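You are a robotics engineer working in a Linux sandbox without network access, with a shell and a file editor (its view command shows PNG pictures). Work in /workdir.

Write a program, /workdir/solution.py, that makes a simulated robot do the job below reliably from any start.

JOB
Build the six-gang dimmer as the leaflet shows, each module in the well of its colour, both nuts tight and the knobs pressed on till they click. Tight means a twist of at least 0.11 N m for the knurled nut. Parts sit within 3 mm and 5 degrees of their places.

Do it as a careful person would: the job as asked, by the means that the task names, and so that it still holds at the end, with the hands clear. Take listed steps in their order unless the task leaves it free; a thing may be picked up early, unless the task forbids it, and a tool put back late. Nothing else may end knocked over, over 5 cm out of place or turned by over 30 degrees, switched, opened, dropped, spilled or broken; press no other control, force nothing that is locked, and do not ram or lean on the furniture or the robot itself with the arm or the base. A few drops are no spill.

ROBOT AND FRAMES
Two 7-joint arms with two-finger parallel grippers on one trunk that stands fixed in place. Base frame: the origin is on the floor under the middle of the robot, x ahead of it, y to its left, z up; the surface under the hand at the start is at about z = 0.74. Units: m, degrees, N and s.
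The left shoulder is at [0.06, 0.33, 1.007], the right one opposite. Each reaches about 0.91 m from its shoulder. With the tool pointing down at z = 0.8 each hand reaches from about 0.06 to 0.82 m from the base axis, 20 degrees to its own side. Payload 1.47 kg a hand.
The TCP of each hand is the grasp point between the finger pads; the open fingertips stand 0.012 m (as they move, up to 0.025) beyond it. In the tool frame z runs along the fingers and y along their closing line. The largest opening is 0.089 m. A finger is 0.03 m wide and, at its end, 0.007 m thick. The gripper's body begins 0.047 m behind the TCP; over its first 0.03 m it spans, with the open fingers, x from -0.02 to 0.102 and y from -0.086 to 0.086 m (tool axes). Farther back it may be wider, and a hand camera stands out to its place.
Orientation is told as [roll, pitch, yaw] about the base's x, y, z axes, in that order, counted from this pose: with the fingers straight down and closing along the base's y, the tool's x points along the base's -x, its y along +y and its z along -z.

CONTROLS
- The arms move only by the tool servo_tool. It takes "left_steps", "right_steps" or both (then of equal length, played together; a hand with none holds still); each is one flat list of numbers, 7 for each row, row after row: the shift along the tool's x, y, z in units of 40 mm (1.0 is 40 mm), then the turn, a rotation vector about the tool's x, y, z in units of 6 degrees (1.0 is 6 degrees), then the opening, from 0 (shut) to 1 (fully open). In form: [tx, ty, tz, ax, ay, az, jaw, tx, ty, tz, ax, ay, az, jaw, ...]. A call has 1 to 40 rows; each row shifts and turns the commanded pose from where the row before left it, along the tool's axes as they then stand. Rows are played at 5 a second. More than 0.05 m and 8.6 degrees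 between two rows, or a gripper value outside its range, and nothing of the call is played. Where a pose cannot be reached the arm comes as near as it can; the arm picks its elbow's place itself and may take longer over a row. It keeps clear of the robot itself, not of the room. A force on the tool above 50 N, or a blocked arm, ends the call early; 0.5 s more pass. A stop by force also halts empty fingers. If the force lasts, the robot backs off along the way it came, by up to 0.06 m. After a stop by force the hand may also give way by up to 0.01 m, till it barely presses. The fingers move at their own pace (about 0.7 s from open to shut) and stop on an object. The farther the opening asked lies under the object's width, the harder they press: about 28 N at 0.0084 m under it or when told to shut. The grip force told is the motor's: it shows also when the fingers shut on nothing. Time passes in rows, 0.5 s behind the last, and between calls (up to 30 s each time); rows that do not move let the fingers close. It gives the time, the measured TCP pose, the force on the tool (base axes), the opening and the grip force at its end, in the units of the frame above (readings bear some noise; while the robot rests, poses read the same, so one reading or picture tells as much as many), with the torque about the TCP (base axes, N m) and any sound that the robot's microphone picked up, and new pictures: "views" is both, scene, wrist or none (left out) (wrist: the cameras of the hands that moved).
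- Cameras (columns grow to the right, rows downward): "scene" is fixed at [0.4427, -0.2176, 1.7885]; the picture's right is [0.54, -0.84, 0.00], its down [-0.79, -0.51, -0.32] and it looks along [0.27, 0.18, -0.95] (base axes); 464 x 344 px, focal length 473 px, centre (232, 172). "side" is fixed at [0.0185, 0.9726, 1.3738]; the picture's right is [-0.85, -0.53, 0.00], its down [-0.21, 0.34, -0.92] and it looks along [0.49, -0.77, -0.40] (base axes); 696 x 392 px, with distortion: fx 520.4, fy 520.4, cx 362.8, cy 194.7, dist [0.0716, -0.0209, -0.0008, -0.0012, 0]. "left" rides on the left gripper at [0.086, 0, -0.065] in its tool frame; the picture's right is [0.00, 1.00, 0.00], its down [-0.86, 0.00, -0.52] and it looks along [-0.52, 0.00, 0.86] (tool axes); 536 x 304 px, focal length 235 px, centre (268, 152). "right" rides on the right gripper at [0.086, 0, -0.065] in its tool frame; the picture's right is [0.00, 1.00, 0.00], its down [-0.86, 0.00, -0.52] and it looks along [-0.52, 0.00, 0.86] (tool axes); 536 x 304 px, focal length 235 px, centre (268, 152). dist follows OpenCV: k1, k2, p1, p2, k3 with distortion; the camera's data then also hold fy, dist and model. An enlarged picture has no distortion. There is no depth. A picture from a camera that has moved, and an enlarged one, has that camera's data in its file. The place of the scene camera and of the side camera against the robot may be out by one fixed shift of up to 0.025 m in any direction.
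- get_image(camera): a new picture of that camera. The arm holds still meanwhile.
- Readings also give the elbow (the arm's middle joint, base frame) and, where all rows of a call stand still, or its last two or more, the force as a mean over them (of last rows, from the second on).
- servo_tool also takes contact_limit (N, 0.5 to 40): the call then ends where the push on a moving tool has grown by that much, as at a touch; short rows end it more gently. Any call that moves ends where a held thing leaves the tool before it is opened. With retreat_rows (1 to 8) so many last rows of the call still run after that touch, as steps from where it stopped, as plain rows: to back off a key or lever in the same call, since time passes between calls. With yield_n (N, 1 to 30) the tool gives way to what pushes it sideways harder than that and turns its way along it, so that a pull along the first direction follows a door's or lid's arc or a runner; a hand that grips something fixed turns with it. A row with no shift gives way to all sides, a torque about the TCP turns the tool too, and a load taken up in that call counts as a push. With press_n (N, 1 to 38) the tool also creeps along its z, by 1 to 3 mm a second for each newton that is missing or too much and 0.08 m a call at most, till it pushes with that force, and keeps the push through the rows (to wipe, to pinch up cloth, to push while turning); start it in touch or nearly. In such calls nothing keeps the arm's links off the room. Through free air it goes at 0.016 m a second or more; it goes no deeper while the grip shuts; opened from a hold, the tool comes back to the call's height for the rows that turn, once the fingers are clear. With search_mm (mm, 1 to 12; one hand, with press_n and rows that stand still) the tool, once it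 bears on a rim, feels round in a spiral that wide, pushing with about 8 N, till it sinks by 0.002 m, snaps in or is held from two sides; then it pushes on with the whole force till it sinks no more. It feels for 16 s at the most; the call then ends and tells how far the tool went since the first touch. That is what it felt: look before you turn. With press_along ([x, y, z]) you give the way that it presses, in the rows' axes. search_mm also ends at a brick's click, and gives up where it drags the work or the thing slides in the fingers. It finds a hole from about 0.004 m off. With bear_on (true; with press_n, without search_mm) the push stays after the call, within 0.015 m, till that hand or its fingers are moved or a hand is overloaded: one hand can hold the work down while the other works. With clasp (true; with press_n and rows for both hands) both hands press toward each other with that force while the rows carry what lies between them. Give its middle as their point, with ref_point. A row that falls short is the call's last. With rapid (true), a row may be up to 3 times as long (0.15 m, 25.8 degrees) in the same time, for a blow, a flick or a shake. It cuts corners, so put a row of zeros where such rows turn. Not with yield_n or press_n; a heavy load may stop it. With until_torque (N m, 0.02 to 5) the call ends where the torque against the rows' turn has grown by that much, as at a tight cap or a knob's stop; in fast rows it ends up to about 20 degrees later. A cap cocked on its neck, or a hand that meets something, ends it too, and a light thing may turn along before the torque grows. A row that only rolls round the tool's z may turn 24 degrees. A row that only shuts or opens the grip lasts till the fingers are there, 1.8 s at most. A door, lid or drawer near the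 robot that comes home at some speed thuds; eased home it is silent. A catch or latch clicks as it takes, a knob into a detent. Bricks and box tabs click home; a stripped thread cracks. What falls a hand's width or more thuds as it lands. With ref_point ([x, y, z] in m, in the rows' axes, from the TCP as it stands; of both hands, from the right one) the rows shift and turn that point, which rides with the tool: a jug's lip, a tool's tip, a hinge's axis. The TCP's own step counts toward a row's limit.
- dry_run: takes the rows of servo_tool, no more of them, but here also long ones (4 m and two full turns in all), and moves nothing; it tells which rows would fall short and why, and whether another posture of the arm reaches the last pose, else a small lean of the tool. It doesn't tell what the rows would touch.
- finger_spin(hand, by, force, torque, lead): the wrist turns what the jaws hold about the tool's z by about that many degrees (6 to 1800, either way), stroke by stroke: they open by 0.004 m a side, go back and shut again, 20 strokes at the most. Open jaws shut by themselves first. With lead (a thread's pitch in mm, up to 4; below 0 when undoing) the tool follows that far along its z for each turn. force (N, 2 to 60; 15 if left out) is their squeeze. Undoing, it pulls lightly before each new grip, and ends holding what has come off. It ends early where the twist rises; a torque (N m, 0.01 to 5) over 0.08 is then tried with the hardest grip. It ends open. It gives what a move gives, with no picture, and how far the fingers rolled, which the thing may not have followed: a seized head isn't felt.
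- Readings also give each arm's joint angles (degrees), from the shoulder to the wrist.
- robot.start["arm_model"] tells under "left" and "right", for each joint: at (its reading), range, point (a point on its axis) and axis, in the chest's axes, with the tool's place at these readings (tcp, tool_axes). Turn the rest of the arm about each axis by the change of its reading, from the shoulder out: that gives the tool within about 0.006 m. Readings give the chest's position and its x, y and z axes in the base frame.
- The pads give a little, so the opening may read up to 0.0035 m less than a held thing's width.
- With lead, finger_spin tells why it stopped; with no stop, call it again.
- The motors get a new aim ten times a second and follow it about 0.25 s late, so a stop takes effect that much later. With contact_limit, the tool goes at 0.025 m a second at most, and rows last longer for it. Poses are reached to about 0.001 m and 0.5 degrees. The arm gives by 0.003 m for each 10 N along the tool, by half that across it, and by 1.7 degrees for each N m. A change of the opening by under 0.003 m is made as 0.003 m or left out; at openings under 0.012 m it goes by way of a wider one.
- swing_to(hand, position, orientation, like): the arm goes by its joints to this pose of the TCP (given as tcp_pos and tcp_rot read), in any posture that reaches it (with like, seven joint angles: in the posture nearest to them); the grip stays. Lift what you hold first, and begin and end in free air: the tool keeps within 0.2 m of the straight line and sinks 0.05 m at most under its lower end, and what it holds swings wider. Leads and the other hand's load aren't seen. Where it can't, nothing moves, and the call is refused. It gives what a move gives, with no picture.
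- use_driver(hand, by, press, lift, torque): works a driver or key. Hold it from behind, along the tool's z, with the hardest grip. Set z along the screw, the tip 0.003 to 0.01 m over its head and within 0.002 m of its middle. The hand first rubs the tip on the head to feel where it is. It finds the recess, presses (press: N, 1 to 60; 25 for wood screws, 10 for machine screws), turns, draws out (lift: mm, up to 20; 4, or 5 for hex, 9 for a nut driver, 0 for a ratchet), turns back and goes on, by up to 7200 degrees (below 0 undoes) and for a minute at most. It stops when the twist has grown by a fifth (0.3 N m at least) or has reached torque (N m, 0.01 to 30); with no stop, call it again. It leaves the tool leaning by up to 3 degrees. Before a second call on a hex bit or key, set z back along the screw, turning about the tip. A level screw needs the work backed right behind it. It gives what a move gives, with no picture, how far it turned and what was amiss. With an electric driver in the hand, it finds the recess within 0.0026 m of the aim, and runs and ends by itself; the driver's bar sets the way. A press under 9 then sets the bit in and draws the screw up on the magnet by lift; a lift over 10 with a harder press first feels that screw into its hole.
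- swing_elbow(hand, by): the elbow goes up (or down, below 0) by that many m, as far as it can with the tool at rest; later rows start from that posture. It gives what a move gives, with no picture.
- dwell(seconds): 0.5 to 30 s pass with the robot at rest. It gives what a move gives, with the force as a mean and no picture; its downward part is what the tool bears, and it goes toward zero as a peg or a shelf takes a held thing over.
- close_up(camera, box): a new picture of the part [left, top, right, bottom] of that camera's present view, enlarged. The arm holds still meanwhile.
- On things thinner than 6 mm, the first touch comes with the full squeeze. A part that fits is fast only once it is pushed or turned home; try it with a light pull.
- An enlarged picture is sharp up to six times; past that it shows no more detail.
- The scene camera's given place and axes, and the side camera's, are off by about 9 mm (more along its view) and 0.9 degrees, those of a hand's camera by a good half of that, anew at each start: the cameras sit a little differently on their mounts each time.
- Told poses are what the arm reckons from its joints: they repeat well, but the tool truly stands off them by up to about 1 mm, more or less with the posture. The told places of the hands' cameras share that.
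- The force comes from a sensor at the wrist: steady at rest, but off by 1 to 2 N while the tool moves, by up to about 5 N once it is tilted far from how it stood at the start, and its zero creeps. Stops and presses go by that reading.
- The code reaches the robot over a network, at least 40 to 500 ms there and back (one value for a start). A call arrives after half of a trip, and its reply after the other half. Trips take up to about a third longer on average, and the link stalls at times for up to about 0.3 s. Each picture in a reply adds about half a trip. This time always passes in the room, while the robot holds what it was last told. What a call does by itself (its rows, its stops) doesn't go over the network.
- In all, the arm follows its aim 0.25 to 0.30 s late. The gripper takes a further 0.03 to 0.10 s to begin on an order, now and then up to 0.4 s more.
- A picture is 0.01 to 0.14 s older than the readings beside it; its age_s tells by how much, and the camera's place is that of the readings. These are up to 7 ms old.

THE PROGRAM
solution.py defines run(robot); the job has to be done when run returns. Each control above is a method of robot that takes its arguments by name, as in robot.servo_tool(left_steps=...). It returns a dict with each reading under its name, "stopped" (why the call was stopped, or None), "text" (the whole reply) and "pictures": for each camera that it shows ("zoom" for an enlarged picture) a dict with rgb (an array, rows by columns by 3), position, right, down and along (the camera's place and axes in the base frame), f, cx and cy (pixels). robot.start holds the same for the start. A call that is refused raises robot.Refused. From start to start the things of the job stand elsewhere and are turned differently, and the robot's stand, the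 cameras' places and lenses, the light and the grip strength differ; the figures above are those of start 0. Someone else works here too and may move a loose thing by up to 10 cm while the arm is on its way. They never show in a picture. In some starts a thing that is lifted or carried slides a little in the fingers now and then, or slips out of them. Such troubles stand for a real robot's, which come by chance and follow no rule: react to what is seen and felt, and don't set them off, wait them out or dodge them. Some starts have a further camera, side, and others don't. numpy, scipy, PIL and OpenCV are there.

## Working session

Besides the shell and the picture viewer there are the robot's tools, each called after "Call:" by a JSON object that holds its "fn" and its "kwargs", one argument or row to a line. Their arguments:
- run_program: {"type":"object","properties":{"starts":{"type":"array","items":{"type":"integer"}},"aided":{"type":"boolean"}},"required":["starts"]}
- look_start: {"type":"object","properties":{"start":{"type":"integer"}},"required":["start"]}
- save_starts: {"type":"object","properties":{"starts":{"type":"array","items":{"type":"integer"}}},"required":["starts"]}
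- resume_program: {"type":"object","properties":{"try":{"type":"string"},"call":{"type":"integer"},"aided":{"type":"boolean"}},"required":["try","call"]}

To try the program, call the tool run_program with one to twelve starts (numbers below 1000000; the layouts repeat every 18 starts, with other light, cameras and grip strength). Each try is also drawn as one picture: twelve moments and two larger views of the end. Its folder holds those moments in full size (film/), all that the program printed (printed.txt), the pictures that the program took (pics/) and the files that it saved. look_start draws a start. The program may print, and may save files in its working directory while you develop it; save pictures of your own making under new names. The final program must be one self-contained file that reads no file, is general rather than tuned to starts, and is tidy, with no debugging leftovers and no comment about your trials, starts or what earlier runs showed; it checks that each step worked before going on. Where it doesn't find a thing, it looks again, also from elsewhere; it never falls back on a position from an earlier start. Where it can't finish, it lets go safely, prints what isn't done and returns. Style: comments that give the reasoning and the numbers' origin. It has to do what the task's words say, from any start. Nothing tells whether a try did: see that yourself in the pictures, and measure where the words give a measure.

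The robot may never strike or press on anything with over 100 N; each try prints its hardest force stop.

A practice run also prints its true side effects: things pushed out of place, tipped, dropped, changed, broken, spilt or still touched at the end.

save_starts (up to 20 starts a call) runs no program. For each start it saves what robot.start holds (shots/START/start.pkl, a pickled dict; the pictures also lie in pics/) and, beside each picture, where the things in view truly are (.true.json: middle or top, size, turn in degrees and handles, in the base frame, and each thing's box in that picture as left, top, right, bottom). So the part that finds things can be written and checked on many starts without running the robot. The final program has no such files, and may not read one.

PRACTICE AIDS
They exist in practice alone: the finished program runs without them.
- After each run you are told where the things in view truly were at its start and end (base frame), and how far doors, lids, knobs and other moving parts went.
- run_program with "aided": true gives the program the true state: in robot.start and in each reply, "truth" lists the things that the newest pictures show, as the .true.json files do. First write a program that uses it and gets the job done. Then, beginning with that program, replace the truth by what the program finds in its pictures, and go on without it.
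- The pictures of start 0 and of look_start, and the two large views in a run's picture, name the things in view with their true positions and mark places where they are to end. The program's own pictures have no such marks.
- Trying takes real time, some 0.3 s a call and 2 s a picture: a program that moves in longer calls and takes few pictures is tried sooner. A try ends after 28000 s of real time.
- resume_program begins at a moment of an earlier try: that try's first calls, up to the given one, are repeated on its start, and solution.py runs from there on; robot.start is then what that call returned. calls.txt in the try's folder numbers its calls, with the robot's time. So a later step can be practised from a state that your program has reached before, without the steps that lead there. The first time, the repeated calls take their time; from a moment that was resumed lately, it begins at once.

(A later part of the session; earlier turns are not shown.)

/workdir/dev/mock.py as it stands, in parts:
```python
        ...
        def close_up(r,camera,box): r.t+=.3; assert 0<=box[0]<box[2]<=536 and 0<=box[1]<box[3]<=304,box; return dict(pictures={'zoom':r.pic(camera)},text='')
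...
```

```bash
cd /workdir && cat src/p4_job*
```

```text
from p3_plan import *

# ----------------------------------------------------------------------------------- the job

# Heights from the wells' floors: where a part's foot comes to rest when set on, and where it
# would stop if it missed (a well's wall, a stud's tip, a shaft's tip).
SET_ON = {"module": -0.0005, "nut": 0.038, "knob": 0.035}
ENTRY = {"module": 0.009, "nut": 0.0417, "knob": 0.045}


class Job:
    def __init__(self, robot):
        self.link = Link(robot)
        self.arms = [Arm(self.link, name) for name in ("left", "right")]
        self.bench = Bench()
        self.surveys = 0
        self.plate_fitted = False
        self.in_doubt = False         # a part has gone astray, or is not where it should be
        self.mishap = np.zeros(3)     # where the hand was at the last setback
        self.leads = []               # areas still to be searched for a missing part
        self.idle_steps = 0           # since a part was last fitted

    # --- getting about

    def nearest_arm(self, place):
        return min(self.arms, key=lambda arm: apart(arm.shoulder, place) + 0.1 * arm.parked)

    def rise(self, arm):
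        """Straight up, till the fingers and what they hold pass over everything, a part perched on others too."""
        tops = [part.pose(HULLS[part.kind])[:, 2].max() + 0.008 for part in self.bench.parts]
        lift = max(CARRY_HEIGHT, *tops, 0) - arm.lowest(arm.aim)
        if lift > 0.004:
            arm.move(arm.aim.raised(lift), step=0.015)

    def travel(self, arm, target, again=True):
        """To a pose above the kit, round the leaflet if need be, with the other arm out of the way."""
        for other in self.arms:
            if other is not arm and not other.parked:
                self.park(other)
        if arm.folded and not arm.held:
            self.park(arm)
        self.rise(arm)
        arm.parked = False
        for back in (0, 0.05, 0.1, 0.15, 0.2):
            corners = [Pose(pose.place - (back, 0, 0), pose.axes) for pose in (arm.aim, target)]
            if all(self.bench.leaflet_distances(pose(HAND_BODY)).min() > 0.002 for pose in arm.path(*corners)[1:-1]):
                break
        try:
            arm.move(target, via=corners if back else ())
        except OutOfReach:      # a wrist that has turned over costs reach; the plate would slide out in a swing
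            if not again or (arm.held and arm.load == "plate"):
                raise
            self.park(arm)
            self.travel(arm, target, again=False)

    def park(self, arm):
        """Well up, as a swing may sink by 50 mm, and then aside in the plain posture."""
        if not arm.parked and arm.aim.place[2] < 1.0:
            self.rise(arm)
            nearer = Pose(arm.aim.place - (max(0, arm.aim.place[0] - 0.6), 0, 0), arm.aim.axes)
            with contextlib.suppress(OutOfReach):
                arm.move(arm.within_reach(nearer.raised(0.08)))
        arm.swing(Pose((0.42, 0.45 * arm.side, 1.0), tool_axes(0)))
        arm.parked = True

    def look(self, arm, place, facing, lean, where):
        """Bring the hand to where it has `place` at that point of its own frame, or as near as it can."""
        axes = tool_axes(facing, lean)
        pose = arm.within_reach(Pose(place - axes @ where, axes))
        while self.bench.leaflet_distances(pose(HAND_BODY)).min() < 0.002:
            pose = Pose(pose.place - (0.02, 0, 0), axes)
        self.travel(arm, pose)

    def look_round(self, arm, place, radius):
        """Enlarged views of a place: from the near side, from above, and from beyond it to the left and right.

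        At the plate's edge all four are taken from its outer side, to see under it.
        """
        arm.opening, facing, views = FULL_OPENING, arm.outward(place), []
        way, beyond = self.bench.plate_edge(place)
        offsets = np.array([(-0.14, 0, 0), (0, 0, 0), (0.06, 0.13, 0), (0.06, -0.13, 0)])
        if -0.02 < beyond < 0.035:
            offsets = 0.55 * offsets + 0.1 * way @ turn(facing)
        for offset in offsets:
            lean = min(45, CAMERA_PITCH - math.degrees(math.atan2(offset[0], 0.2)))
            self.look(arm, place + turn(facing) @ offset + UP * 0.2, facing, lean, arm.camera.place)
            views.append(arm.view(place, radius))
        return views

    # --- finding things

    def survey(self):
        """Wide views of all the table from straight above; each survey takes other viewpoints."""
        shift_x, shift_y = ((0, 0), (0.08, 0.1), (0.04, -0.09))[self.surveys % 3]
        self.surveys += 1
        views = []
        for arm in self.arms:
            arm.opening = 0.02
            for x, y in ((0.41, 0.15), (0.57, 0.14), (0.73, 0.12), (0.73, 0.4), (0.57, 0.41), (0.41, 0.42)):
                place = (min(x + shift_x, 0.76), arm.side * (y + shift_y), 1.0)
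                self.travel(arm, arm.within_reach(Pose(place, tool_axes(0, CAMERA_PITCH))))
                views.append(arm.view())
        return views

    def calibrate(self, arm, box):
        """Find the camera's mount error and the box together, from views all round the hand's axis."""
        arm.opening, sightings = 0.06, []
        for roll, lean, depth in ((0, CAMERA_PITCH, 0.13), (100, 0, 0.14), (100, 0, 0.24), (20, 0, 0.14),
                                  (-110, 0, 0.24), (-60, 0, 0.22), (-60, 0, 0.13)):
            self.look(arm, box.place, arm.outward(box.place) + arm.side * roll, lean, (0, 0, depth))
            view = arm.view(box.place, 0.085)
            score, rough = detect_box(view)
            if score > 0.05:
                rough = Pose(rough.place, turn(box.yaw + wrap(rough.yaw - box.yaw, 180)))
                pose, quality = fit("box", view, rough, (0.01, 0.01, 0.01, 0.02, 0.02, 0.1), 0.008)
                if quality > GOOD_FIT["box"]:
                    sightings.append((view, pose))
        if len(sightings) < 5:
            raise Setback("the box is not seen well enough")
        mount, box, unexplained = solve_mount(sightings, box)
        if unexplained > 0.0008:
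            raise Setback("the views of the box disagree")
        arm.mount, arm.box = mount, box
        return [view for view, _ in sightings]

    def learn_bench(self):
        """Find the box and the colours of its wells, the plate, the leaflet and the parts."""
        bench = self.bench
        for arm in self.arms:
            self.park(arm)
        views = self.survey()
        for arm in self.arms:
            arm.balance = white_balance([view for view in views if view.arm is arm])
        score, plate = max((detect_plate([view]) for view in views), key=lambda found: found[0])
        if score < 0.4:
            raise Setback("the plate is not in view")
        bench.leaflet = detect_leaflet(views, plate)
        boxes = [found for found in map(detect_box, views) if apart(found[1].place, plate.place) > 0.1]
        score, box = max(boxes, key=lambda found: found[0], default=(0, None))
        if score < 0.08:
            raise Setback("the box is not in view")
        box_views = [view for arm in self.arms[::-1] for view in self.calibrate(arm, box)]
        colours = [max(COLOURS, key=lambda name: sum(
            sample(view.colour(name), view.project(view.arm.box(well))[None, None]).item() for view in box_views))
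            for well in WELLS]
        for arm in self.arms:
            arm.match_readings([view for view in views + box_views if view.arm is arm])
        # Now that the cameras are calibrated the same pictures give true places.
        plate = detect_plate(views)[1]
        bench.fixtures["box"] = self.arms[0].box
        bench.place_plate(plate)
        bench.leaflet, bench.table = detect_leaflet(views, plate), detect_table(views)
        for view in views:
            bench.note(view)
        for part in bench.parts:      # nothing has fallen yet, so all stand upright
            part.sure = True
        bench.slots = [Slot("module", well + UP * SET_ON["module"], colour) for well, colour in zip(WELLS, colours)]
        bench.slots += [Slot(kind, place + UP * SET_ON[kind])
                        for kind, places in (("nut", STUDS), ("knob", WELLS)) for place in places]
        self.in_doubt = bool(bench.missing())

    def sits(self, arm, slot):
        """Whether an enlarged picture shows the slot's part upright at its place."""
        seat = slot.seat(arm, 0)
        if slot.kind == "module":
            view = arm.view(seat((0, 0, 0.03)), 0.03)
            pose, quality = fit("module", view, seat, (0.003, 0.003, 0.004, 0.03, 0.03, 0.05), 0.004)
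            rim = view.project(pose(rectangle(0.0225, 0.015, (0, 0, 0.03))))
            # One that is caught on the walls stands 9 mm too high, or tilted.
            return quality > GOOD_FIT["module"] and np.linalg.norm(pose.place - seat.place) < 0.004 and pose.tilt < 4 \
                and slot.colour == max(COLOURS, key=lambda name: sample(view.colour(name), rim[None]).sum())
        view = arm.view(seat((0, 0, 0.01)), 0.03)
        starts = [seat] if slot.kind == "knob" else [seat, seat.raised(PLATE_SEAT - SET_ON["nut"])]
        fits = [fit(slot.kind, view, start, (0.003, 0.003, 0, 0, 0, 0), 0.004) for start in starts]
        return any(quality > GOOD_FIT[slot.kind] and apart(pose.place, seat.place) < 0.003 for pose, quality in fits)

    def open_slots(self, kind):
        return [slot for slot in self.bench.slots if slot.kind == kind and not slot.done]

    def check_slots(self, slots):
        """See which of the slots hold their part; an empty one is looked at from three sides."""
        arm = self.nearest_arm(self.bench.fixtures["box"].place)
        arm.opening = 0.06
        for slot in slots:
            slot.filled = False
        for roll in (0, 90, -90):
            # A part that has twice failed to go home sits badly, however it looks: it has to come off again.
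            empty = [slot for slot in slots if not slot.filled and slot.attempts < 2]
            if empty:
                self.look(arm, arm.box((0, 0, 0.03)), arm.outward(arm.box.place) + roll, 0, (0.02, 0, 0.13))
            for slot in empty:
                slot.filled = self.sits(arm, slot)
                slot.done = slot.filled and slot.kind == "module"

    def take_stock(self):
        """Find out anew where everything is."""
        bench = self.bench
        self.check_slots(self.open_slots(self.stage()))
        views = self.survey()
        if not self.plate_fitted:
            heights = [REST_HEIGHT] if bench.plate_on_rest else TABLE + np.arange(0.006, 0.07, 0.008)
            score, plate = max((detect_plate(views, height) for height in heights), key=lambda found: found[0])
            if score > 0.4:
                bench.place_plate(plate)
        bench.recount(views)
        # The wide views do not show what lies on or close by the box and the rest, nor all that rolls about.
        # Last come the plate's edges, under which a part can hide.
        areas = [bench.fixtures["box"].place, bench.fixtures["rest"].place]
        areas += [self.mishap] * bool(self.mishap.any() and min(apart(area, self.mishap) for area in areas) > 0.06)
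        edges = bench.fixtures["plate"](np.array(ROUND[::6]) * PLATE_SIZE / 2)
        self.leads = [np.append(area[:2], TABLE + 0.03) for group in (edges, areas)
                      for area in sorted(group, key=lambda area: -apart(area, self.mishap))]
        self.in_doubt = False

    def search(self):
        """Look for the missing parts: closely at something that may be one, or else over the next area."""
        bench = self.bench
        unsure = [part for part in bench.parts if not part.sure]
        if unsure:
            bench.parts.remove(unsure[-1])
        place, radius = (unsure[-1].middle, 0.028) if unsure else (self.leads.pop(), 0.11)
        views = self.look_round(self.nearest_arm(place), place, radius + 0.02)
        for kind, colour in bench.missing():
            score, pose = locate(kind, colour, views, place, radius, bench.things(part for part in bench.parts if part.sure))
            # From afar a hint will do; and the longer nothing turns up, the weaker a match is worth a try.
            if score > CERTAIN[kind] * (1 - self.idle_steps / 300 if unsure else 0.72):
                bench.parts.append(Part(kind, pose, colour, sure=bool(unsure)))
        if not bench.missing():
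            bench.parts, self.leads = [part for part in bench.parts if part.sure], []

    def inspect(self, plan):
        """Look at the part from near by, and at its neighbours: someone may have moved any of them."""
        arm, part = plan.arm, plan.part
        arm.opening = plan.grip.opening
        self.look(arm, part.place, arm.facing(plan.tool), min(plan.lean, 35), (0.02, 0, 0.12))
        self.bench.note(arm.view())
        view = arm.view(part.place + UP * 0.015, 0.036)
        module = part.kind == "module"
        starts = [part.pose] + ([match_module(view, part.colour, part.place)[1]] if module else [])
        fits = [fit(part.kind, view, start, (0.005, 0.005, 0, 0, 0, 0.1 * module), 0.005) for start in starts]
        pose, quality = max(fits, key=lambda found: found[1])
        if quality < GOOD_FIT[part.kind]:
            part.sure = False
            raise Setback(f"no {part.kind} stands at {np.round(part.place[:2], 2)}")
        part.pose, part.slant = pose, 0.0

    # --- handling

    def take(self, plan):
        arm, grip, part = plan.arm, plan.grip, plan.part
        arm.opening = grip.opening
        with self.bench.trying(plan):
            self.travel(arm, plan.tool.raised(CARRY_HEIGHT - TABLE))
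            if arm.folded:      # it unfolds more safely while the hand is empty
                self.travel(arm, plan.tool.raised(CARRY_HEIGHT - TABLE))
            part.sure = False
            if arm.touch(plan.tool, limit=5, step=0.004) and arm.measured.place[2] > plan.tool.place[2] + 0.002:
                raise Setback(f"the fingers met something beside the {part.kind}")
            arm.set_jaws(grip.width - 0.01)       # 8.4 mm under its width give the full squeeze
            # One that is only to be moved may sit askew.
            if not -0.004 < arm.width - grip.width < (0.002 if plan.slot else 0.007):
                raise Setback(f"the fingers did not find the {part.kind}")
        x, _, z = arm.measured.inverse()(part.place)      # the fingers have centred it along y
        arm.held, arm.load = Pose((x, plan.held.place[1], z), plan.held.axes), part.kind
        self.bench.parts.remove(part)
        self.in_doubt = True      # till the part is known to be in its new place
        if part.stands:
            self.see_held(arm, (0.003, 0.0003, 0, 0, 0, 0))
        way, depth = self.bench.overhang(part)
        if depth > -0.001:
            arm.move(Pose(arm.aim.place + way * (depth + 0.005) + UP * 0.001, arm.aim.axes), step=0.005)

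    def release(self, arm, room=0.007):
        arm.held = None
        arm.set_jaws(arm.width + room)
        self.rise(arm)

    def set_down(self, plan, taker):
< truncated lines 279-297 >
...verse() @ pose
        return expected.place[2] - pose.place[2]

    def insert(self, plan):
        """Set the held part into its well, or onto its stud or shaft."""
        arm, kind = plan.arm, plan.slot.kind
        seat, lead_in = plan.slot.seat(arm, plan.landing), ENTRY[kind] - SET_ON[kind]
        tool = seat @ arm.held.inverse()
        self.travel(arm, tool.raised(CARRY_HEIGHT - seat.place[2]))
        if kind == "nut":
            # The arm's own reckoning cannot tell 3.7 mm of lead-in for sure: feel the plate beside the stud first.
            beside = Pose(tool.place + 0.016 * heading(bearing(arm.box.place - seat.place)), tool.axes)
            arm.move(beside.raised(lead_in + 0.008), step=0.015)
            tool = tool.raised(arm.land(beside.raised(PLATE_SEAT - SET_ON[kind] - 0.005)) - 0.005)
            arm.move(arm.aim.raised(0.014), step=0.007)
            arm.move(tool.raised(lead_in + 0.004))
        else:
            arm.touch(tool.raised(lead_in + 0.004), step=0.004)
        height = arm.land(tool.raised(-0.004)) - 0.004
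        # The hand's height misleads if the part has slid in the fingers, on the way or under the push.
        sliding = (0, 0.0003, 0.005 * (kind != "nut"), 0, 0, 0)
        if height > lead_in / 2:
            height -= self.see_held(arm, sliding, 0.009)
        if height > lead_in / 2:      # it stands on the rim
            rim = arm.measured.place[2]
            arm.press(8, search_mm=4)
            height -= rim - arm.measured.place[2] + self.see_held(arm, sliding, 0.009)
        if height > lead_in / 2:
            raise Setback(f"the {kind} does not go in")

    def feel_top(self, arm, place, facing, lean):
        """Set the shut fingertips on the top expected at `place`; gives how much higher it is."""
        tool = Grip(0, 0, lean, shift=0.015 * (lean / 45 - 1) * (lean > 0)).at(place, facing)
        self.travel(arm, tool.raised(CARRY_HEIGHT - place[2] + 0.004))
        arm.set_jaws(0)
        if not arm.touch(tool.raised(-0.005), limit=3, step=0.0015):
            raise Setback("nothing is felt where the part should be")
        return arm.measured.place[2] - tool.place[2]

    def seat_module(self, plan):
        self.release(plan.arm, 0.006)
        if not self.sits(plan.arm, plan.slot):
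            raise Setback(f"no {plan.slot.colour} module is seen in its well")

    def tighten_nut(self, plan):
        """Run the nut down its 5.5 mm of thread (some seven turns) and tighten it."""
        arm = plan.arm
        face = plan.slot.seat(arm, plan.landing).raised(PLATE_SEAT - SET_ON["nut"])
        low = face @ Grip(0.018, 0.0025).tool
        if not arm.held:
            arm.opening = plan.grip.opening
            self.travel(arm, low.raised(CARRY_HEIGHT - face.place[2]))
            arm.touch(low)
        arm.held, total, tight = None, 0, False
        while not tight and total < 3600:
            # The job asks for 0.11 N m; a weak grip that slips under 0.13 may still bring up a little more than that.
            rolled, tight = arm.spin(900 if total else 360, 0.13 if total < 2900 else 0.115)
            total += max(rolled, 90)
            # The hand lags behind the sinking nut, so go on with the fingertips just over the plate.
            arm.touch(low, step=0.001)
        if not tight:
            raise Setback("the nut does not get tight")
        arm.spin(60, 0.17)      # for a margin; the pads slip at about this twist
        if abs(self.feel_top(arm, face((0, 0, 0.0135)), face.yaw, 0)) > 0.0025:
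            raise Setback("the nut is not down on the plate")

    def click_knob(self, plan):
        """The click takes about 18 N, at which the knob slides in the grip: so push on its top."""
        arm = plan.arm
        top = plan.slot.seat(arm, plan.landing).raised(0.016)
        heard = len(self.link.sounds)
        if arm.held:
            self.release(arm)
        self.feel_top(arm, top.place, top.yaw, plan.lean)
        for force in (26, 36):
            arm.press(force, rows=8)
            if any("thud" not in sound for sound in self.link.sounds[heard:]):
                return
        raise Setback("the knob does not click")

    def finish(self, plan):
        """Make fast the part that is set on."""
        self.in_doubt = True
        plan.slot.attempts += 1
        {"module": self.seat_module, "nut": self.tighten_nut, "knob": self.click_knob}[plan.slot.kind](plan)
        plan.slot.filled = plan.slot.done = True
        self.in_doubt = False
        self.rise(plan.arm)

    def fetch(self, parts, slots):
        """Bring the handiest of the standing parts into one of the slots, or else to a better place."""
        plan = self.bench.best(plan for arm in self.arms for part in parts for plan in fetching_plans(arm, part, slots))
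        if plan is None:
            if any(self.rescue(part) for part in parts):      # hemmed in: any hold will do to get it out
                return
            self.in_doubt = True
            raise Setback("no part that is needed can be taken")
        arm, part = plan.arm, plan.part
        with self.bench.trying(plan):
            self.inspect(plan)
        plan = self.bench.best(fetching_plans(arm, part, slots))
        if plan is None:
            raise Setback(f"there is no room to grip the {part.kind}")
        self.take(plan)
        if not plan.slot:
            own = [slot for slot in slots if slot.takes(part)]
            takers = [each for each in self.arms if any(landings(each, grip, own) for grip in GRIPS[part.kind])]
            self.set_down(plan, arm if arm in takers or not takers or plan.lean > 20 else takers[0])
            return
        try:
            self.insert(plan)
        except Setback:
            if arm.holding:
                self.set_down(plan, arm)
                self.bench.parts[-1].sure, self.in_doubt = False, True      # it, or its slot, is not as it was thought
            raise
        plan.slot.attempts = 0
        self.finish(plan)

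    def draw_out(self, part):
        """Pull a part from under the plate's edge with the shut fingertips on its top, 2 mm clear of that edge."""
        way, beyond = self.bench.plate_edge(part.middle)
        top = np.append(part.middle[:2], part.pose(HULLS[part.kind])[:, 2].max()) + way * (0.017 - beyond)
        arm, facing = min(itertools.product(self.arms, (bearing(way), bearing(-way))),
                          key=lambda each: each[0].effort(Grip(0, 0).at(top + way * 0.03, each[1])))
        part.sure = False
        self.feel_top(arm, top, facing, 0)
        arm.play(arm.path(arm.aim, Pose(arm.aim.place + way * 0.03, arm.aim.axes), 0.003), press_n=3)
        arm.doubt_aim()
        self.rise(arm)
        part.pose = Pose(part.place + way * 0.022, part.pose.axes)      # one that rolls goes half as far as one that slides

    def rescue(self, part):
        """Get a fallen part onto the open table, as upright as may be; tells whether there was a way."""
        sheltered = self.bench.overhang(part)[1] > -0.012
        # Its pose is known to some 2 mm and the fingers come down by touch, so even a grip that seems to graze is worth a try.
        margin = 0.002 if sheltered else -0.002
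        plan = self.bench.best((plan for arm in self.arms for plan in righting_plans(arm, part)), margin)
        if plan:
            self.take(plan)
            self.set_down(plan, plan.arm)
        elif sheltered:
            self.draw_out(part)
        part.stuck = not (plan or sheltered)
        return not part.stuck

    def fit_next(self, kind):
        """One step on with that kind of part."""
        slots = self.open_slots(kind)
        loose = [slot for slot in slots if slot.filled]
        if loose:
            plans = [Plan(effort + grip.cost, arm, None, grip, None, None, grip.lean, slot, landing) for arm in self.arms
                     for grip in GRIPS[kind] for effort, slot, landing in landings(arm, grip, loose)]
            self.finish(min(plans, key=lambda plan: plan.cost))
        else:
            stuck = [(part.kind, part.pose) for part in self.bench.parts if part.stuck]
            slots = [slot for slot in slots if distances(slot.seat(self.arms[0], 0)([UP * 0.01]), stuck) > 0.02]
            self.fetch([part for part in self.bench.standing() if any(slot.takes(part) for slot in slots)], slots)

    # --- the plate

    def see_plate(self, arm, facing):
        """The plate's full pose, from a new look at where it was last."""
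        last = self.bench.fixtures["plate"]
        arm.opening = 0.053
        self.look(arm, last.place, facing, 45, (-0.043, 0, 0.15))
        # With the shafts in them its holes stand out little, so where it was last is tried as well.
        for start in (detect_plate([arm.view()], last.place[2])[1], last):
            view = arm.view(start.place, 0.11)
            start = Pose(start.place, turn(facing + wrap(start.yaw - facing, 180)))
            pose, quality = fit("plate", view, start, (0.005, 0.005, 0.005, 0.01, 0.01, 0.1))
            for _ in range(2):
                if quality < 0.6:     # it may lie aslant
                    start, aslant = fit("plate", view, start, (0.01, 0.01, 0.015, 0.2, 0.2, 0.1), 0.012)
                    pose, quality = (start, aslant) if aslant > quality else (pose, quality)
            if quality > GOOD_FIT["plate"]:
                self.bench.place_plate(pose)
                return pose
        raise Setback("the plate is not where it was")

    def carry_plate(self, arm, plate, seat):
        def tool_over(height):
            return plate @ PLATE_GRIP.at(UP * height, 0)

        self.travel(arm, tool_over(0.008).raised(max(0.027, CARRY_HEIGHT - plate.place[2])))
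        if not arm.touch(tool_over(0.008), step=0.004):
            arm.settle(tool_over(0.008))
        # The corners bottom in the holes 6.2 mm deep; they need a little play there to close in.
        if not arm.touch(tool_over(-0.004), limit=2.5, step=0.001) or arm.measured.place[2] > tool_over(0.002).place[2]:
            raise Setback("the fingers did not find the plate's holes")
        arm.move(arm.aim.raised(0.0012))
        arm.set_jaws(0.04)
        if not 0.044 < arm.width < 0.051:
            raise Setback("the fingers did not grip the plate")
        arm.held, arm.load, self.bench.plate_on_rest = arm.measured.inverse() @ plate, "plate", False
        arm.move(arm.aim.raised(max(0.02, CARRY_HEIGHT + 0.011 - arm.lowest(arm.aim))), step=0.01)
        self.travel(arm, seat.raised(0.045) @ arm.held.inverse())
        self.see_held(arm, (0.002, 0.002, 0.002, 0.03, 0.03, 0.03))
        # The corners meet the middle shafts' tips 17.5 mm over the seat; from there the plate drops onto the studs.
        tool = seat.raised(0.0185) @ arm.held.inverse()
        if not arm.touch(tool, step=0.003):
            arm.settle(tool)
        self.bench.place_plate(seat)
        self.release(arm, 0.005)

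    def fit_plate(self):
        """Look where the plate is; then carry it over the shafts, or help it down, or find it seated."""
        bench = self.bench
        # First clear away what it would overhang.
        near = [part for part in bench.standing()
                if abs(bench.fixtures["box"].inverse()(part.place)[:2]).max() < PLATE_SIZE / 2 + 0.018]
        if near:
            self.fetch(near, [])
            return
        self.in_doubt = True
        plan = bench.best(plan for arm in self.arms for plan in plate_plans(arm, bench.fixtures["plate"]))
        if plan is None:
            raise Setback("the plate lies where no grip reaches it")
        arm = plan.arm
        with bench.trying(plan):
            plate = self.see_plate(arm, arm.facing(plan.tool))
            seat = arm.box @ Pose(UP * PLATE_SEAT, turn(plan.landing))
            height = plate.place[2] - seat.place[2]
            if apart(plate.place, seat.place) > 0.005 or abs(wrap(plate.yaw - seat.yaw, 180)) > 6 or height > 0.013:
                self.carry_plate(arm, plate, seat)
            elif height > 0.0045 or plate.tilt > 2:      # caught on a stud's tip
                self.feel_top(arm, plate.place, plate.yaw, 0)
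                arm.press(8, search_mm=4)
                self.rise(arm)
            else:
                bench.place_plate(seat)
                self.plate_fitted = True
        self.in_doubt = self.plate_fitted and bool(bench.missing())      # it may have hidden a part

    # --- the whole

    def stage(self):
        """What the leaflet has next, or None when all is fitted."""
        for kind in ("module", "plate", "nut", "knob"):
            if not self.plate_fitted if kind == "plate" else self.open_slots(kind):
                return kind
        return None

    def step(self):
        """Know where everything is, then pick up what has fallen, and only then build on."""
        bench = self.bench
        fallen = [part for part in bench.parts if part.sure and not part.stands and not part.stuck]
        if not bench.slots:
            self.learn_bench()
        elif self.in_doubt:
            self.take_stock()
        elif bench.missing() and (self.leads or not all(part.sure for part in bench.parts)):
            self.search()
        elif fallen:
            self.rescue(max(fallen, key=lambda part: part.middle[2]))
        elif self.stage() == "plate":
            self.fit_plate()
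        else:
            self.fit_next(self.stage())

    def let_go(self, arm):
        """Lower what the hand still holds till something bears it, open, and lift the hand clear."""
        if arm.holding:
            with contextlib.suppress(Setback):
                arm.touch(arm.aim.raised(TABLE - 0.002 - arm.lowest(arm.aim)), step=0.004)
        with contextlib.suppress(Setback):
            self.release(arm)

    def unfitted(self):
        names = [" ".join(filter(None, (slot.colour, slot.kind))) for slot in self.bench.slots if not slot.done]
        return names + ["faceplate"] * (not self.plate_fitted) if self.bench.slots else ["everything"]

    def build(self):
        # A fallen part takes some ten steps to find and to right; after eight times as many there is no hope.
        while self.unfitted() and self.idle_steps < 80:
            before = self.unfitted()
            try:
                self.step()
            except (Setback, ValueError, cv2.error) as setback:      # a blank picture can also upset the arithmetic
                print(f"{self.link.readings['time_s']:.0f} s: {setback}")
                for arm in self.arms:
                    if not arm.parked:
                        self.mishap = arm.measured.place
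                        self.let_go(arm)
            self.idle_steps = self.idle_steps + 1 if self.unfitted() == before else 0
        for arm in self.arms:
            with contextlib.suppress(Setback):
                self.park(arm)
        print("Not fitted: " + ", ".join(self.unfitted()) if self.unfitted() else "The dimmer is built.")


def run(robot):
    Job(robot).build()
```

```bash
cd /workdir && sed -n 275,300p src/p4_job.py; cat src/p2_arm.py
```

```text
        arm.set_jaws(arm.width + room)
        self.rise(arm)

    def set_down(self, plan, taker):
        """Put the held part on a free spot of the table."""
        arm, part = plan.arm, plan.part
        tool = self.bench.free_spot(plan, taker)
        self.travel(arm, tool.raised(CARRY_HEIGHT - TABLE + 0.01 * (not part.stands)))
        if not arm.touch(tool.raised(0.008), step=0.004):
            arm.touch(tool.raised(-0.004), limit=3)
        pose = tool @ arm.held
        self.release(arm, 0.012)
        self.bench.parts.append(Part(part.kind, pose, part.colour, sure=part.stands and pose.tilt < 1))
        self.in_doubt = False

    def see_held(self, arm, spread, reach=0.005):
        """Look how the part sits in the fingers; gives how much lower that is than was thought."""
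        expected = arm.measured @ arm.held
        view = arm.view(expected((0, 0, 0.012)), 0.07 if arm.load == "plate" else 0.028)
        pose, quality = fit(arm.load, view, expected, spread, reach)
        if quality < 0.4:
            return 0.0
        arm.held = arm.measured.inverse() @ pose
        return expected.place[2] - pose.place[2]

    def insert(self, plan):
from p1z_fallen import *

# ------------------------------------------------------------------------------------ moving

class Link:
    """The robot's controls, with the newest readings and the sounds heard so far."""

    def __init__(self, robot):
        self.robot, self.readings, self.sounds = robot, robot.start, []

    def call(self, control, **arguments):
        try:
            reply = getattr(self.robot, control)(**arguments)
        except self.robot.Refused as refusal:
            raise Setback(f"{control} was refused: {refusal}") from refusal
        if "time_s" in reply:
            self.readings = reply
        if reply.get("heard"):
            self.sounds.append(str(reply["heard"]))
        return reply


class Arm:
    """One arm with its gripper and camera."""

    TOOL_AT_ZERO = np.diag([-1.0, 1.0, -1.0])    # the tool's axes at roll, pitch and yaw 0

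    def __init__(self, link, name):
        self.link, self.name, self.side = link, name, 1 if name == "left" else -1
        start = link.readings
        self.shoulder = np.add(start["chest position"], start["arm_model"][name]["point"][0])
        self.shift = np.zeros(3)      # added to the told TCP, so that it agrees with the camera's told place
        # Rows start from the commanded pose, which is not told; `aim` keeps track of it.
        self.aim, self.moves_since_doubt = self.measured, 0
        self.opening, self.parked = min(self.width, FULL_OPENING), False
        self.held = self.load = None  # the held part's pose in the tool's frame, and its kind
        self.mount = np.zeros(6)      # the camera's true pose against its told one
        self.balance = np.ones(3)     # the gains that take the colour cast out of its pictures
        self.box = None               # the box as this arm measures it, so that its own errors cancel
        self.lens = View(self, start["pictures"][name])
        self.camera = self.measured.inverse() @ self.lens.told

    def reading(self, key):
        return self.link.readings[f"{self.name}_{key}"]

    @property
    def measured(self):
        rotation = Rotation.from_euler("xyz", self.reading("tcp_rot"), degrees=True).as_matrix()
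        return Pose(self.reading("tcp_pos") + self.shift, rotation @ self.TOOL_AT_ZERO)

    @property
    def width(self):
        return self.reading("grip_width")

    @property
    def holding(self):
        """The fingers are told to go well under a part's width, and get there once it has slipped out."""
        return self.held is not None and self.width > self.opening + 0.003

    @property
    def folded(self):
        """Leaning far or working near can turn the upper arm or forearm over, toward its stop."""
        return max(abs(angle) for angle in self.reading("joint angles")[2:5:2]) > 110

    def match_readings(self, views):
        """The told TCP and the camera's told place are up to 1 mm at odds; views from all round show how."""
        terms = np.vstack([np.hstack([view.tool.axes, np.eye(3)]) for view in views])
        gaps = np.concatenate([view.told.place - view.tool.place for view in views])
        self.camera.place, shift = np.split(np.linalg.lstsq(terms, gaps, rcond=None)[0], 2)
        self.shift, self.aim = self.shift + shift, Pose(self.aim.place + shift, self.aim.axes)

    def outward(self, place):
        return bearing(place - self.shoulder)

    def facing(self, pose, roll=0.0):
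        """The way the camera side faces, as the angle nearest to `roll` degrees off the arm's own line."""
        near = self.outward(pose.place) + roll
        return near + wrap(bearing(pose.axes[:, 1]) + 90 - near)

    def stretch(self, pose):
        """From the shoulder to the wrist, which lies 0.247 behind the TCP and 0.076 off the tool's axis."""
        x, y, z = pose.inverse()(self.shoulder)
        return math.hypot(z + 0.247, math.hypot(x, y) - 0.076)

    def effort(self, pose):
        """How awkward it is to come down to the pose: about 0 to 3, infinite where the arm cannot.

        The straight arm is 0.649 long and the folded one 0.2; past 130 degrees of roll the last joint nears its stop.
        """
        least, most = sorted((self.stretch(pose), self.stretch(pose.raised(0.06))))
        roll = abs(self.facing(pose) - self.outward(pose.place))
        if least < 0.22 or most > 0.646 or roll > 130:
            return math.inf
        return roll / 100 + max(0, most - 0.62) / 0.012 + max(0, 0.28 - least) / 0.03

    def within_reach(self, pose, limit=0.63):
        """The pose, drawn in toward the shoulder or pushed out from it as far as needed."""
        for _ in range(10):
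            stretch = self.stretch(pose)
            pose = Pose(pose.place + (np.clip(stretch, 0.22, limit) - stretch) * heading(self.outward(pose.place)), pose.axes)
        return pose

    def lowest(self, tool):
        """The height of the lowest point of the fingers and of what they hold, with the tool at that pose."""
        points = rectangle(0.03, self.width + 0.014, (0, 0, fingertip(self.width)))
        return tool(np.vstack([points, self.held(HULLS[self.load])]) if self.held else points)[:, 2].min()

    def path(self, start, end, step=0.045, turn_step=8.0):
        """Poses one row apart. The hand turns the way that keeps the last joint off its stops."""
        first, last = self.facing(start), self.facing(end)
        attitude = turn(-first) @ start.axes
        tipping = rotation_vector(attitude.T @ turn(-last) @ end.axes)
        angle = math.hypot(last - first, math.degrees(np.linalg.norm(tipping)))
        count = max(1, math.ceil(max(np.linalg.norm(end.place - start.place) / step, angle / turn_step)))
        return [Pose(start.place + share * (end.place - start.place),
                     turn(first + share * (last - first)) @ attitude @ Rotation.from_rotvec(share * tipping).as_matrix())
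                for share in np.arange(count + 1) / count]

    def play(self, poses, **options):
        """Send the rows from pose to pose; gives why they were stopped, or None."""
        rows = []
        for before, after in zip(poses, poses[1:]):
            step = before.inverse() @ after
            rows.append([*step.place / 0.04, *np.degrees(rotation_vector(step.axes)) / 6, self.opening / FULL_OPENING])
        for first in range(0, len(rows), 40):
            steps = {f"{self.name}_steps": np.ravel(rows[first:first + 40]).tolist()}
            stopped = self.link.call("servo_tool", **steps, **options)["stopped"]
            if self.held and not self.holding:
                self.doubt_aim()
                raise Setback("the part slipped out of the fingers")
            if stopped:
                return stopped
        return None

    def doubt_aim(self):
        self.aim, self.moves_since_doubt = self.measured, 0

    def route(self, corners, step):
        """Poses one row apart through all the corners, bent inward where a straight line leaves the reach."""
        rough = [pose for start, end in zip(corners, corners[1:]) for pose in self.path(start, end, 0.9 * step)[1:]]
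        rough = [corners[0]] + [self.within_reach(pose, 0.647) for pose in rough[:-1]] + [corners[-1]]
        return [corners[0]] + [pose for start, end in zip(rough, rough[1:]) for pose in self.path(start, end, step, 8.4)[1:]]

    def move(self, target, step=0.045, via=()):
        """Go to the target through free air; three still rows let the arm's ringing of 1 mm die down."""
        for attempt in range(3):
            stopped = self.play(self.route([self.aim, *(() if attempt else via), target], step) + [target] * 3)
            if stopped:
                self.doubt_aim()
                raise Setback(stopped)
            error = target.change_to(self.measured)
            if np.linalg.norm(error[:3]) < 0.004 and np.linalg.norm(error[3:]) < 0.025:
                # The tool scatters round its aim by half a millimetre, so only the mean error is believed.
                self.moves_since_doubt += 1
                self.aim = target.nudged(error * max(0.15, 1 / (1 + self.moves_since_doubt)))
                return
            self.doubt_aim()
        raise OutOfReach(f"the {self.name} hand does not get to {np.round(target.place, 3)}")

    def settle(self, target):
        """Trim the pose in free air till it reads true sideways: each small move scatters anew."""
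        for _ in range(4):
            error = target.change_to(self.measured)
            if np.linalg.norm(error[:2]) < 0.0004 and abs(error[2]) < 0.001 and np.linalg.norm(error[3:]) < 0.004:
                return
            self.play([self.aim] + [self.aim.nudged(-0.6 * error)] * 4)
            self.aim = target

    def touch(self, target, limit=4.0, step=0.002):
        """Go slowly toward the target until something is felt; tells whether it was."""
        start = self.aim
        stopped = self.play(self.path(start, target, step), contact_limit=limit)
        way = target.place - start.place
        share = (self.measured.place - start.place) @ way / (way @ way) if stopped else 1
        self.aim = Pose(start.place + share * way, target.axes)
        return bool(stopped)

    def press(self, force, rows=1, **options):
        """Push straight down with that force; tells whether a search ended by itself."""
        stopped = self.play([self.aim] * (rows + 1), press_n=force, press_along=(-UP @ self.aim.axes).tolist(), **options)
        self.doubt_aim()
        if not stopped:     # the push stays: the commanded pose lies 0.65 mm deeper for each newton
            self.aim = self.aim.raised(-0.00065 * force)
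        return bool(stopped)

    def land(self, target, step=0.0015):
        """Down till something bears the hand; gives how far over the target that is."""
        while self.touch(target, step=step):
            first_touch = self.measured.place[2]
            self.press(5, rows=3)     # it may have been only a brush against a chamfer
            if self.measured.place[2] > first_touch - 0.001 or self.aim.place[2] < target.place[2] + 0.001:
                break
        return self.measured.place[2] - target.place[2]

    def set_jaws(self, opening):
        self.opening = min(max(opening, 0), FULL_OPENING)
        self.play([self.aim] * 3)

    def spin(self, by, torque):
        """Screw on what lies between the jaws (M5: 0.8 mm a turn); gives the angle rolled and whether it got tight."""
        facing, last_joint = self.facing(self.aim), self.reading("joint angles")[6]
        reply = self.link.call("finger_spin", hand=self.name, by=by, force=15, torque=torque, lead=0.8)
        self.opening = min(self.width, FULL_OPENING)
        self.doubt_aim()
        # The last stroke can end anywhere; roll the open hand back the way it came.
        roll = self.side * (self.reading("joint angles")[6] - last_joint)
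        back = -roll - wrap(self.facing(self.aim) - facing - roll)
        shares = np.linspace(0, 1, math.ceil(abs(back) / 20) + 1)
        poses = [Pose(self.aim.place, turn(share * back) @ self.aim.axes) for share in shares]
        self.play(poses)
        self.aim = poses[-1]
        if "nothing" in (reply["stopped"] or ""):
            raise Setback("there is no nut between the fingers")
        return reply["fingers rolled"], "twist" in (reply["stopped"] or "")

    def swing(self, target):
        """Go by the joints, into the plain posture: elbow up and wrist not folded over."""
        outward = self.outward(target.place)
        like = [-self.side * outward, 0, 0, 95, 0, 60, self.side * (self.facing(target) - outward)]
        angles = Rotation.from_matrix(target.axes @ self.TOOL_AT_ZERO).as_euler("xyz", degrees=True)
        self.link.call("swing_to", hand=self.name, position=(target.place - self.shift).tolist(),
                       orientation=angles.tolist(), like=like)
        self.aim, self.moves_since_doubt = target, 5

    def view(self, place=None, radius=None):
        """A picture: all that the camera sees, or enlarged to `radius` round a place."""
        if place is None:
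            picture = self.link.call("get_image", camera=self.name)["pictures"][self.name]
        else:
            self.lens.told = self.measured @ self.camera
            size = np.array(self.lens.raw.shape[1::-1])
            half = size * np.clip(radius * self.lens.scale(place) / size[1], 1 / 12, 1 / 2)    # sharp up to six times
            middle = np.clip(self.lens.project(place), half, size - half)
            box = [round(float(value)) for value in (*(middle - half), *(middle + half))]
            picture = self.link.call("close_up", camera=self.name, box=box)["pictures"]["zoom"]
        return View(self, picture)
```

```bash
cd /workdir && for r in runs/039_start900011 runs/039_start180008; do echo == $r; cat $r/printed.txt; ls $r; done; awk '{print}' runs/039_start900011/calls.txt | awk 'NR<4'; grep -nE " (89[0-9]|9[0-4][0-9])(\.[0-9])? ?s" runs/039_start900011/calls.txt | cut -c1-220 | head -60
```

```text
== runs/039_start900011
136 s: the part slipped out of the fingers
942 s: the knob does not click
1221 s: the part slipped out of the fingers
The dimmer is built.
calls.txt
film
film.png
pics
printed.txt
solution.py
== runs/039_start180008
953 s: nothing is felt where the part should be
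The dimmer is built.
calls.txt
film
film.png
pics
printed.txt
solution.py
1 3.4 s swing_to
2 7.2 s swing_to
3 10.1 s servo_tool
347:347 895.4 s finger_spin
348:348 896.3 s servo_tool
349:349 898.1 s servo_tool
350:350 899.6 s servo_tool
351:351 900.8 s servo_tool
352:352 904.6 s servo_tool
353:353 906.2 s servo_tool
354:354 909.6 s servo_tool
355:355 909.7 s get_image
356:356 910.0 s close_up
357:357 911.6 s servo_tool
358:358 915.6 s servo_tool
359:359 916.9 s servo_tool
360:360 917.0 s close_up
361:361 919.9 s servo_tool
362:362 923.1 s servo_tool
363:363 924.6 s servo_tool
364:364 927.4 s servo_tool
365:365 928.7 s servo_tool
366:366 930.4 s servo_tool
367:367 932.0 s servo_tool
368:368 933.5 s servo_tool
369:369 934.7 s servo_tool
370:370 937.5 s servo_tool
371:371 939.8 s servo_tool
372:372 942.0 s servo_tool
373:373 943.7 s servo_tool
374:374 945.6 s servo_tool
375:375 947.0 s servo_tool
376:376 949.9 s servo_tool
```

```bash
cd /workdir && cp solution.py dev/solution_042.py && cat > solution.py <<'EOF'
import numpy as np
from PIL import Image
def run(robot):
    s = robot.start
    print(s["text"][:1500])
    print({k: v for k, v in s.items() if k == "truth"})
    for cam in ("left", "right"):
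        r = robot.close_up(camera=cam, box=[188, 110, 348, 200])
        Image.fromarray(r["pictures"]["zoom"]["rgb"]).save(f"probe_{cam}.png")
        if "truth" in r:
            for t in r["truth"]:
                if "knob" in str(t) or "module" in str(t): print(cam, t)
EOF
sed -n 330,380p runs/039_start180008/calls.txt | tr '\n' ';'
```

```text
330 920.1 s servo_tool;331 921.8 s swing_to;332 924.5 s servo_tool;333 924.6 s get_image;334 924.9 s close_up;335 926.5 s servo_tool;336 930.5 s servo_tool;337 931.8 s servo_tool;338 931.9 s close_up;339 934.2 s servo_tool;340 937.9 s servo_tool;341 939.4 s servo_tool;342 941.7 s servo_tool;343 942.9 s servo_tool;344 943.8 s servo_tool;345 945.0 s servo_tool;346 946.7 s servo_tool;347 948.2 s servo_tool;348 949.4 s servo_tool;349 952.9 s servo_tool;350 954.5 s servo_tool;351 956.2 s servo_tool;352 957.8 s servo_tool;353 961.1 s swing_to;354 964.3 s servo_tool;355 964.4 s close_up;356 964.6 s close_up;357 964.9 s close_up;358 965.0 s close_up;359 965.2 s close_up;360 969.0 s servo_tool;361 969.1 s close_up;362 969.3 s close_up;363 969.5 s close_up;364 969.7 s close_up;365 975.7 s servo_tool;366 975.8 s close_up;367 976.0 s close_up;368 976.2 s close_up;369 976.4 s close_up;370 980.8 s servo_tool;371 980.9 s get_image;372 983.0 s servo_tool;373 983.1 s get_image;374 985.1 s servo_tool;375 985.2 s get_image;376 987.9 s servo_tool;377 988.0 s get_image;378 989.9 s servo_tool;379 990.0 s get_image;380 992.2 s servo_tool;
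```

Call:
{"fn": "resume_program", "kwargs": {
  "try": "runs/039_start900011",
  "call": 364,
  "aided": true
}}

```text
start 900011: the program ran to its end; ended at 928 s after 2 calls; force stops 0; side effects: dim module5 is still touched; dim knob3 is still touched; picture: runs/042_start900011/film.png
truly, at the start (base frame, m): dimmer module middle [0.549, 0.029, 0.762], turned -61.0 degrees; dimmer module middle [0.641, -0.296, 0.762], turned 103.0 degrees; dimmer module middle [0.708, -0.179, 0.762], turned 97.0 degrees; dimmer module middle [0.713, -0.511, 0.762], turned -12.0 degrees; dimmer module middle [0.746, -0.27, 0.762], turned -32.0 degrees; dimmer module middle [0.728, 0.103, 0.762], turned 134.0 degrees; faceplate middle [0.529, 0.19, 0.775], turned -75.0 degrees; knurled nut middle [0.678, -0.235, 0.747], turned -136.0 degrees; knurled nut middle [0.629, -0.451, 0.747], turned 101.0 degrees; dimmer knob middle [0.818, -0.183, 0.748], turned 44.0 degrees; dimmer knob middle [0.625, -0.212, 0.748], turned 49.0 degrees; dimmer knob middle [0.794, -0.113, 0.748], turned -114.0 degrees; dimmer knob middle [0.702, -0.118, 0.748], turned -32.0 degrees; dimmer knob middle [0.656, 0.202, 0.748], turned -90.0 degrees; dimmer knob middle [0.631, 0.145, 0.748], turned -153.0 degrees; plate rest middle [0.529, 0.19, 0.758], turned -75.0 degrees
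truly, at the end (base frame, m): dimmer module middle [0.69, -0.066, 0.766], turned -90.0 degrees; dimmer module middle [0.69, -0.03, 0.766], turned -90.0 degrees; dimmer module middle [0.63, -0.066, 0.766], turned 90.0 degrees; dimmer module middle [0.69, 0.006, 0.766], turned -90.0 degrees; dimmer module middle [0.63, -0.03, 0.766], turned 90.0 degrees; dimmer module middle [0.63, 0.006, 0.766], turned 90.0 degrees; faceplate middle [0.66, -0.03, 0.773], turned -90.0 degrees; knurled nut middle [0.66, 0.031, 0.783], turned -79.0 degrees; knurled nut middle [0.66, -0.091, 0.783], turned -170.0 degrees; dimmer knob middle [0.818, -0.183, 0.748], turned 44.0 degrees; dimmer knob middle [0.625, -0.212, 0.748], turned 49.0 degrees; dimmer knob middle [0.794, -0.113, 0.748], turned -114.0 degrees; dimmer knob middle [0.63, 0.006, 0.836], turned 54.0 degrees; dimmer knob middle [0.656, 0.202, 0.748], turned -90.0 degrees; dimmer knob middle [0.631, 0.145, 0.748], turned -153.0 degrees; plate rest middle [0.529, 0.19, 0.758], turned -75.0 degrees
', 'centre': [0.625, -0.212, 0.748], 'size': [0.024, 0.024, 0.016], 'yaw': 49.0, 'tilt': 0, 'foot_top_z': [0.74, 0.756]}
left {'name': 'dimmer knob', 'centre': [0.794, -0.113, 0.748], 'size': [0.024, 0.024, 0.016], 'yaw': -114.0, 'tilt': 0, 'foot_top_z': [0.74, 0.756]}
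left {'name': 'dimmer knob', 'centre': [0.63, 0.006, 0.836], 'size': [0.024, 0.024, 0.016], 'yaw': 54.0, 'tilt': 0, 'foot_top_z': [0.828, 0.844]}
left {'name': 'dimmer knob', 'centre': [0.656, 0.202, 0.748], 'size': [0.024, 0.024, 0.016], 'yaw': -90.0, 'tilt': 0, 'foot_top_z': [0.74, 0.756]}
left {'name': 'dimmer knob', 'centre': [0.631, 0.145, 0.748], 'size': [0.024, 0.024, 0.016], 'yaw': -153.0, 'tilt': 0, 'foot_top_z': [0.74, 0.756]}
right {'name': 'dimmer module', 'centre': [0.69, -0.066, 0.766], 'size': [0.027, 0.038, 0.045], 'yaw': -90.0, 'tilt': 0, 'foot_top_z': [0.744, 0.789]}
right {'name': 'dimmer module', 'centre': [0.69, -0.03, 0.766], 'size': [0.027, 0.038, 0.045], 'yaw': -90.0, 'tilt': 0, 'foot_top_z': [0.744, 0.789]}
right {'name': 'dimmer module', 'centre': [0.63, -0.066, 0.766], 'size': [0.027, 0.038, 0.045], 'yaw': 90.0, 'tilt': 0, 'foot_top_z': [0.744, 0.789]}
right {'name': 'dimmer module', 'centre': [0.69, 0.006, 0.766], 'size': [0.027, 0.038, 0.045], 'yaw': -90.0, 'tilt': 0, 'foot_top_z': [0.744, 0.789]}
right {'name': 'dimmer module', 'centre': [0.63, -0.03, 0.766], 'size': [0.027, 0.038, 0.045], 'yaw': 90.0, 'tilt': 0, 'foot_top_z': [0.744, 0.789]}
right {'name': 'dimmer module', 'centre': [0.63, 0.006, 0.766], 'size': [0.027, 0.038, 0.045], 'yaw': 90.0, 'tilt': 0, 'foot_top_z': [0.744, 0.789]}
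right {'name': 'dimmer knob', 'centre': [0.818, -0.183, 0.748], 'size': [0.024, 0.024, 0.016], 'yaw': 44.0, 'tilt': 0, 'foot_top_z': [0.74, 0.756]}
right {'name': 'dimmer knob', 'centre': [0.625, -0.212, 0.748], 'size': [0.024, 0.024, 0.016], 'yaw': 49.0, 'tilt': 0, 'foot_top_z': [0.74, 0.756]}
right {'name': 'dimmer knob', 'centre': [0.794, -0.113, 0.748], 'size': [0.024, 0.024, 0.016], 'yaw': -114.0, 'tilt': 0, 'foot_top_z': [0.74, 0.756]}
right {'name': 'dimmer knob', 'centre': [0.63, 0.006, 0.836], 'size': [0.024, 0.024, 0.016], 'yaw': 54.0, 'tilt': 0, 'foot_top_z': [0.828, 0.844]}
right {'name': 'dimmer knob', 'centre': [0.656, 0.202, 0.748], 'size': [0.024, 0.024, 0.016], 'yaw': -90.0, 'tilt': 0, 'foot_top_z': [0.74, 0.756]}
right {'name': 'dimmer knob', 'centre': [0.631, 0.145, 0.748], 'size': [0.024, 0.024, 0.016], 'yaw': -153.0, 'tilt': 0, 'foot_top_z': [0.74, 0.756]}
```

```bash
cd /workdir && head -c 2500 runs/042_start900011/printed.txt; ls runs/042_start900011 runs/042_start900011/pics | head -30; cat runs/042_start900011/calls.txt | tail -4
```

```text
time_s: 927.4
left_tcp_pos: [0.4214, 0.4491, 0.9998]
left_tcp_rot: [-0.2, 0.2, 179.9]
left_force: [1.2, -0.6, -0.3]
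left_wrist_torque: [0.1, 0.19, -0.01]
left_grip_width: 0.0439
left_grasp_force: 0.0
left_joint angles: [-15.7, -18.5, -2.2, 130.3, -0.9, 67.9, -17.5]
left_elbow: [0.018, 0.32, 1.3008]
right_tcp_pos: [0.6309, 0.0059, 0.8105]
right_tcp_rot: [0.0, 0.3, -90.3]
right_force: [-0.8, -0.1, 0.9]
right_wrist_torque: [-0.01, -0.11, 0.01]
right_grip_width: 0.0208
right_grasp_force: 19.9
right_joint angles: [18.3, 49.1, 18.3, 72.8, -15.6, 60.3, -51.3]
right_elbow: [0.2962, -0.2339, 1.1611]
right joints allow a turn about the tool's z of: [250.0, -140.0]
chest position: [-0.0001, -0.0001, 1.007]
chest axes: [[1.0, 0.0, 0.0], [0.0, 1.0, 0.0], [0.0, 0.0, 1.0]]
stopped in row 11 (right hand): the force on the tool changed by as much as was asked; the commanded pose now lies on the row's line, as far along as the tool got
{'truth': [{'name': 'dimmer module', 'centre': [0.69, -0.066, 0.766], 'size': [0.027, 0.038, 0.045], 'yaw': -90.0, 'tilt': 0, 'foot_top_z': [0.744, 0.789]}, {'name': 'dimmer module', 'centre': [0.69, -0.03, 0.766], 'size': [0.027, 0.038, 0.045], 'yaw': -90.0, 'tilt': 0, 'foot_top_z': [0.744, 0.789]}, {'name': 'dimmer module', 'centre': [0.63, -0.066, 0.766], 'size': [0.027, 0.038, 0.045], 'yaw': 90.0, 'tilt': 0, 'foot_top_z': [0.744, 0.789]}, {'name': 'dimmer module', 'centre': [0.69, 0.006, 0.766], 'size': [0.027, 0.038, 0.045], 'yaw': -90.0, 'tilt': 0, 'foot_top_z': [0.744, 0.789]}, {'name': 'dimmer module', 'centre': [0.63, -0.03, 0.766], 'size': [0.027, 0.038, 0.045], 'yaw': 90.0, 'tilt': 0, 'foot_top_z': [0.744, 0.789]}, {'name': 'dimmer module', 'centre': [0.63, 0.006, 0.766], 'size': [0.027, 0.038, 0.045], 'yaw': 90.0, 'tilt': 0, 'foot_top_z': [0.744, 0.789]}, {'name': 'faceplate', 'centre': [0.66, -0.03, 0.773], 'size': [0.163, 0.163, 0.006], 'yaw': -90.0, 'tilt':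 0, 'foot_top_z': [0.77, 0.776]}, {'name': 'knurled nut', 'centre': [0.66, 0.031, 0.783], 'size': [0.018, 0.018, 0.014], 'yaw': -79.0, 'tilt': 0, 'foot_top_z': [0.776, 0.79]}, {'name': 'knurled nut', 'centre': [0.66, -0.091, 0.783], 'size': [0.018, 0.018, 0.014], 'yaw': -170.0, 'tilt': 0, 'foot_top_z': [0.776, 0.79]}, {'name': 'dimmer knob', 'centre': [0.818, -0.183, 0.748], 'size': [0.024, 0.024, 0.016], 'yaw': 44.0, 'tilt': 0, 'foot_top_z': [0.74, 0.756]}, {'name': 'dimmer knob', 'centre': [0.625, -0.212, 0.748], 'size': [0.024, 0.024, 0.016], 'yaw': 49.0, 'tilt': 0, 'foot_runs/042_start900011:
calls.txt
film
film.png
pics
printed.txt
probe_left.png
probe_right.png
solution.py

runs/042_start900011/pics:
417_zoom.json
417_zoom.png
418_zoom.json
418_zoom.png
363 924.6 s servo_tool
364 927.4 s servo_tool
365 927.5 s close_up
366 927.8 s close_up
```

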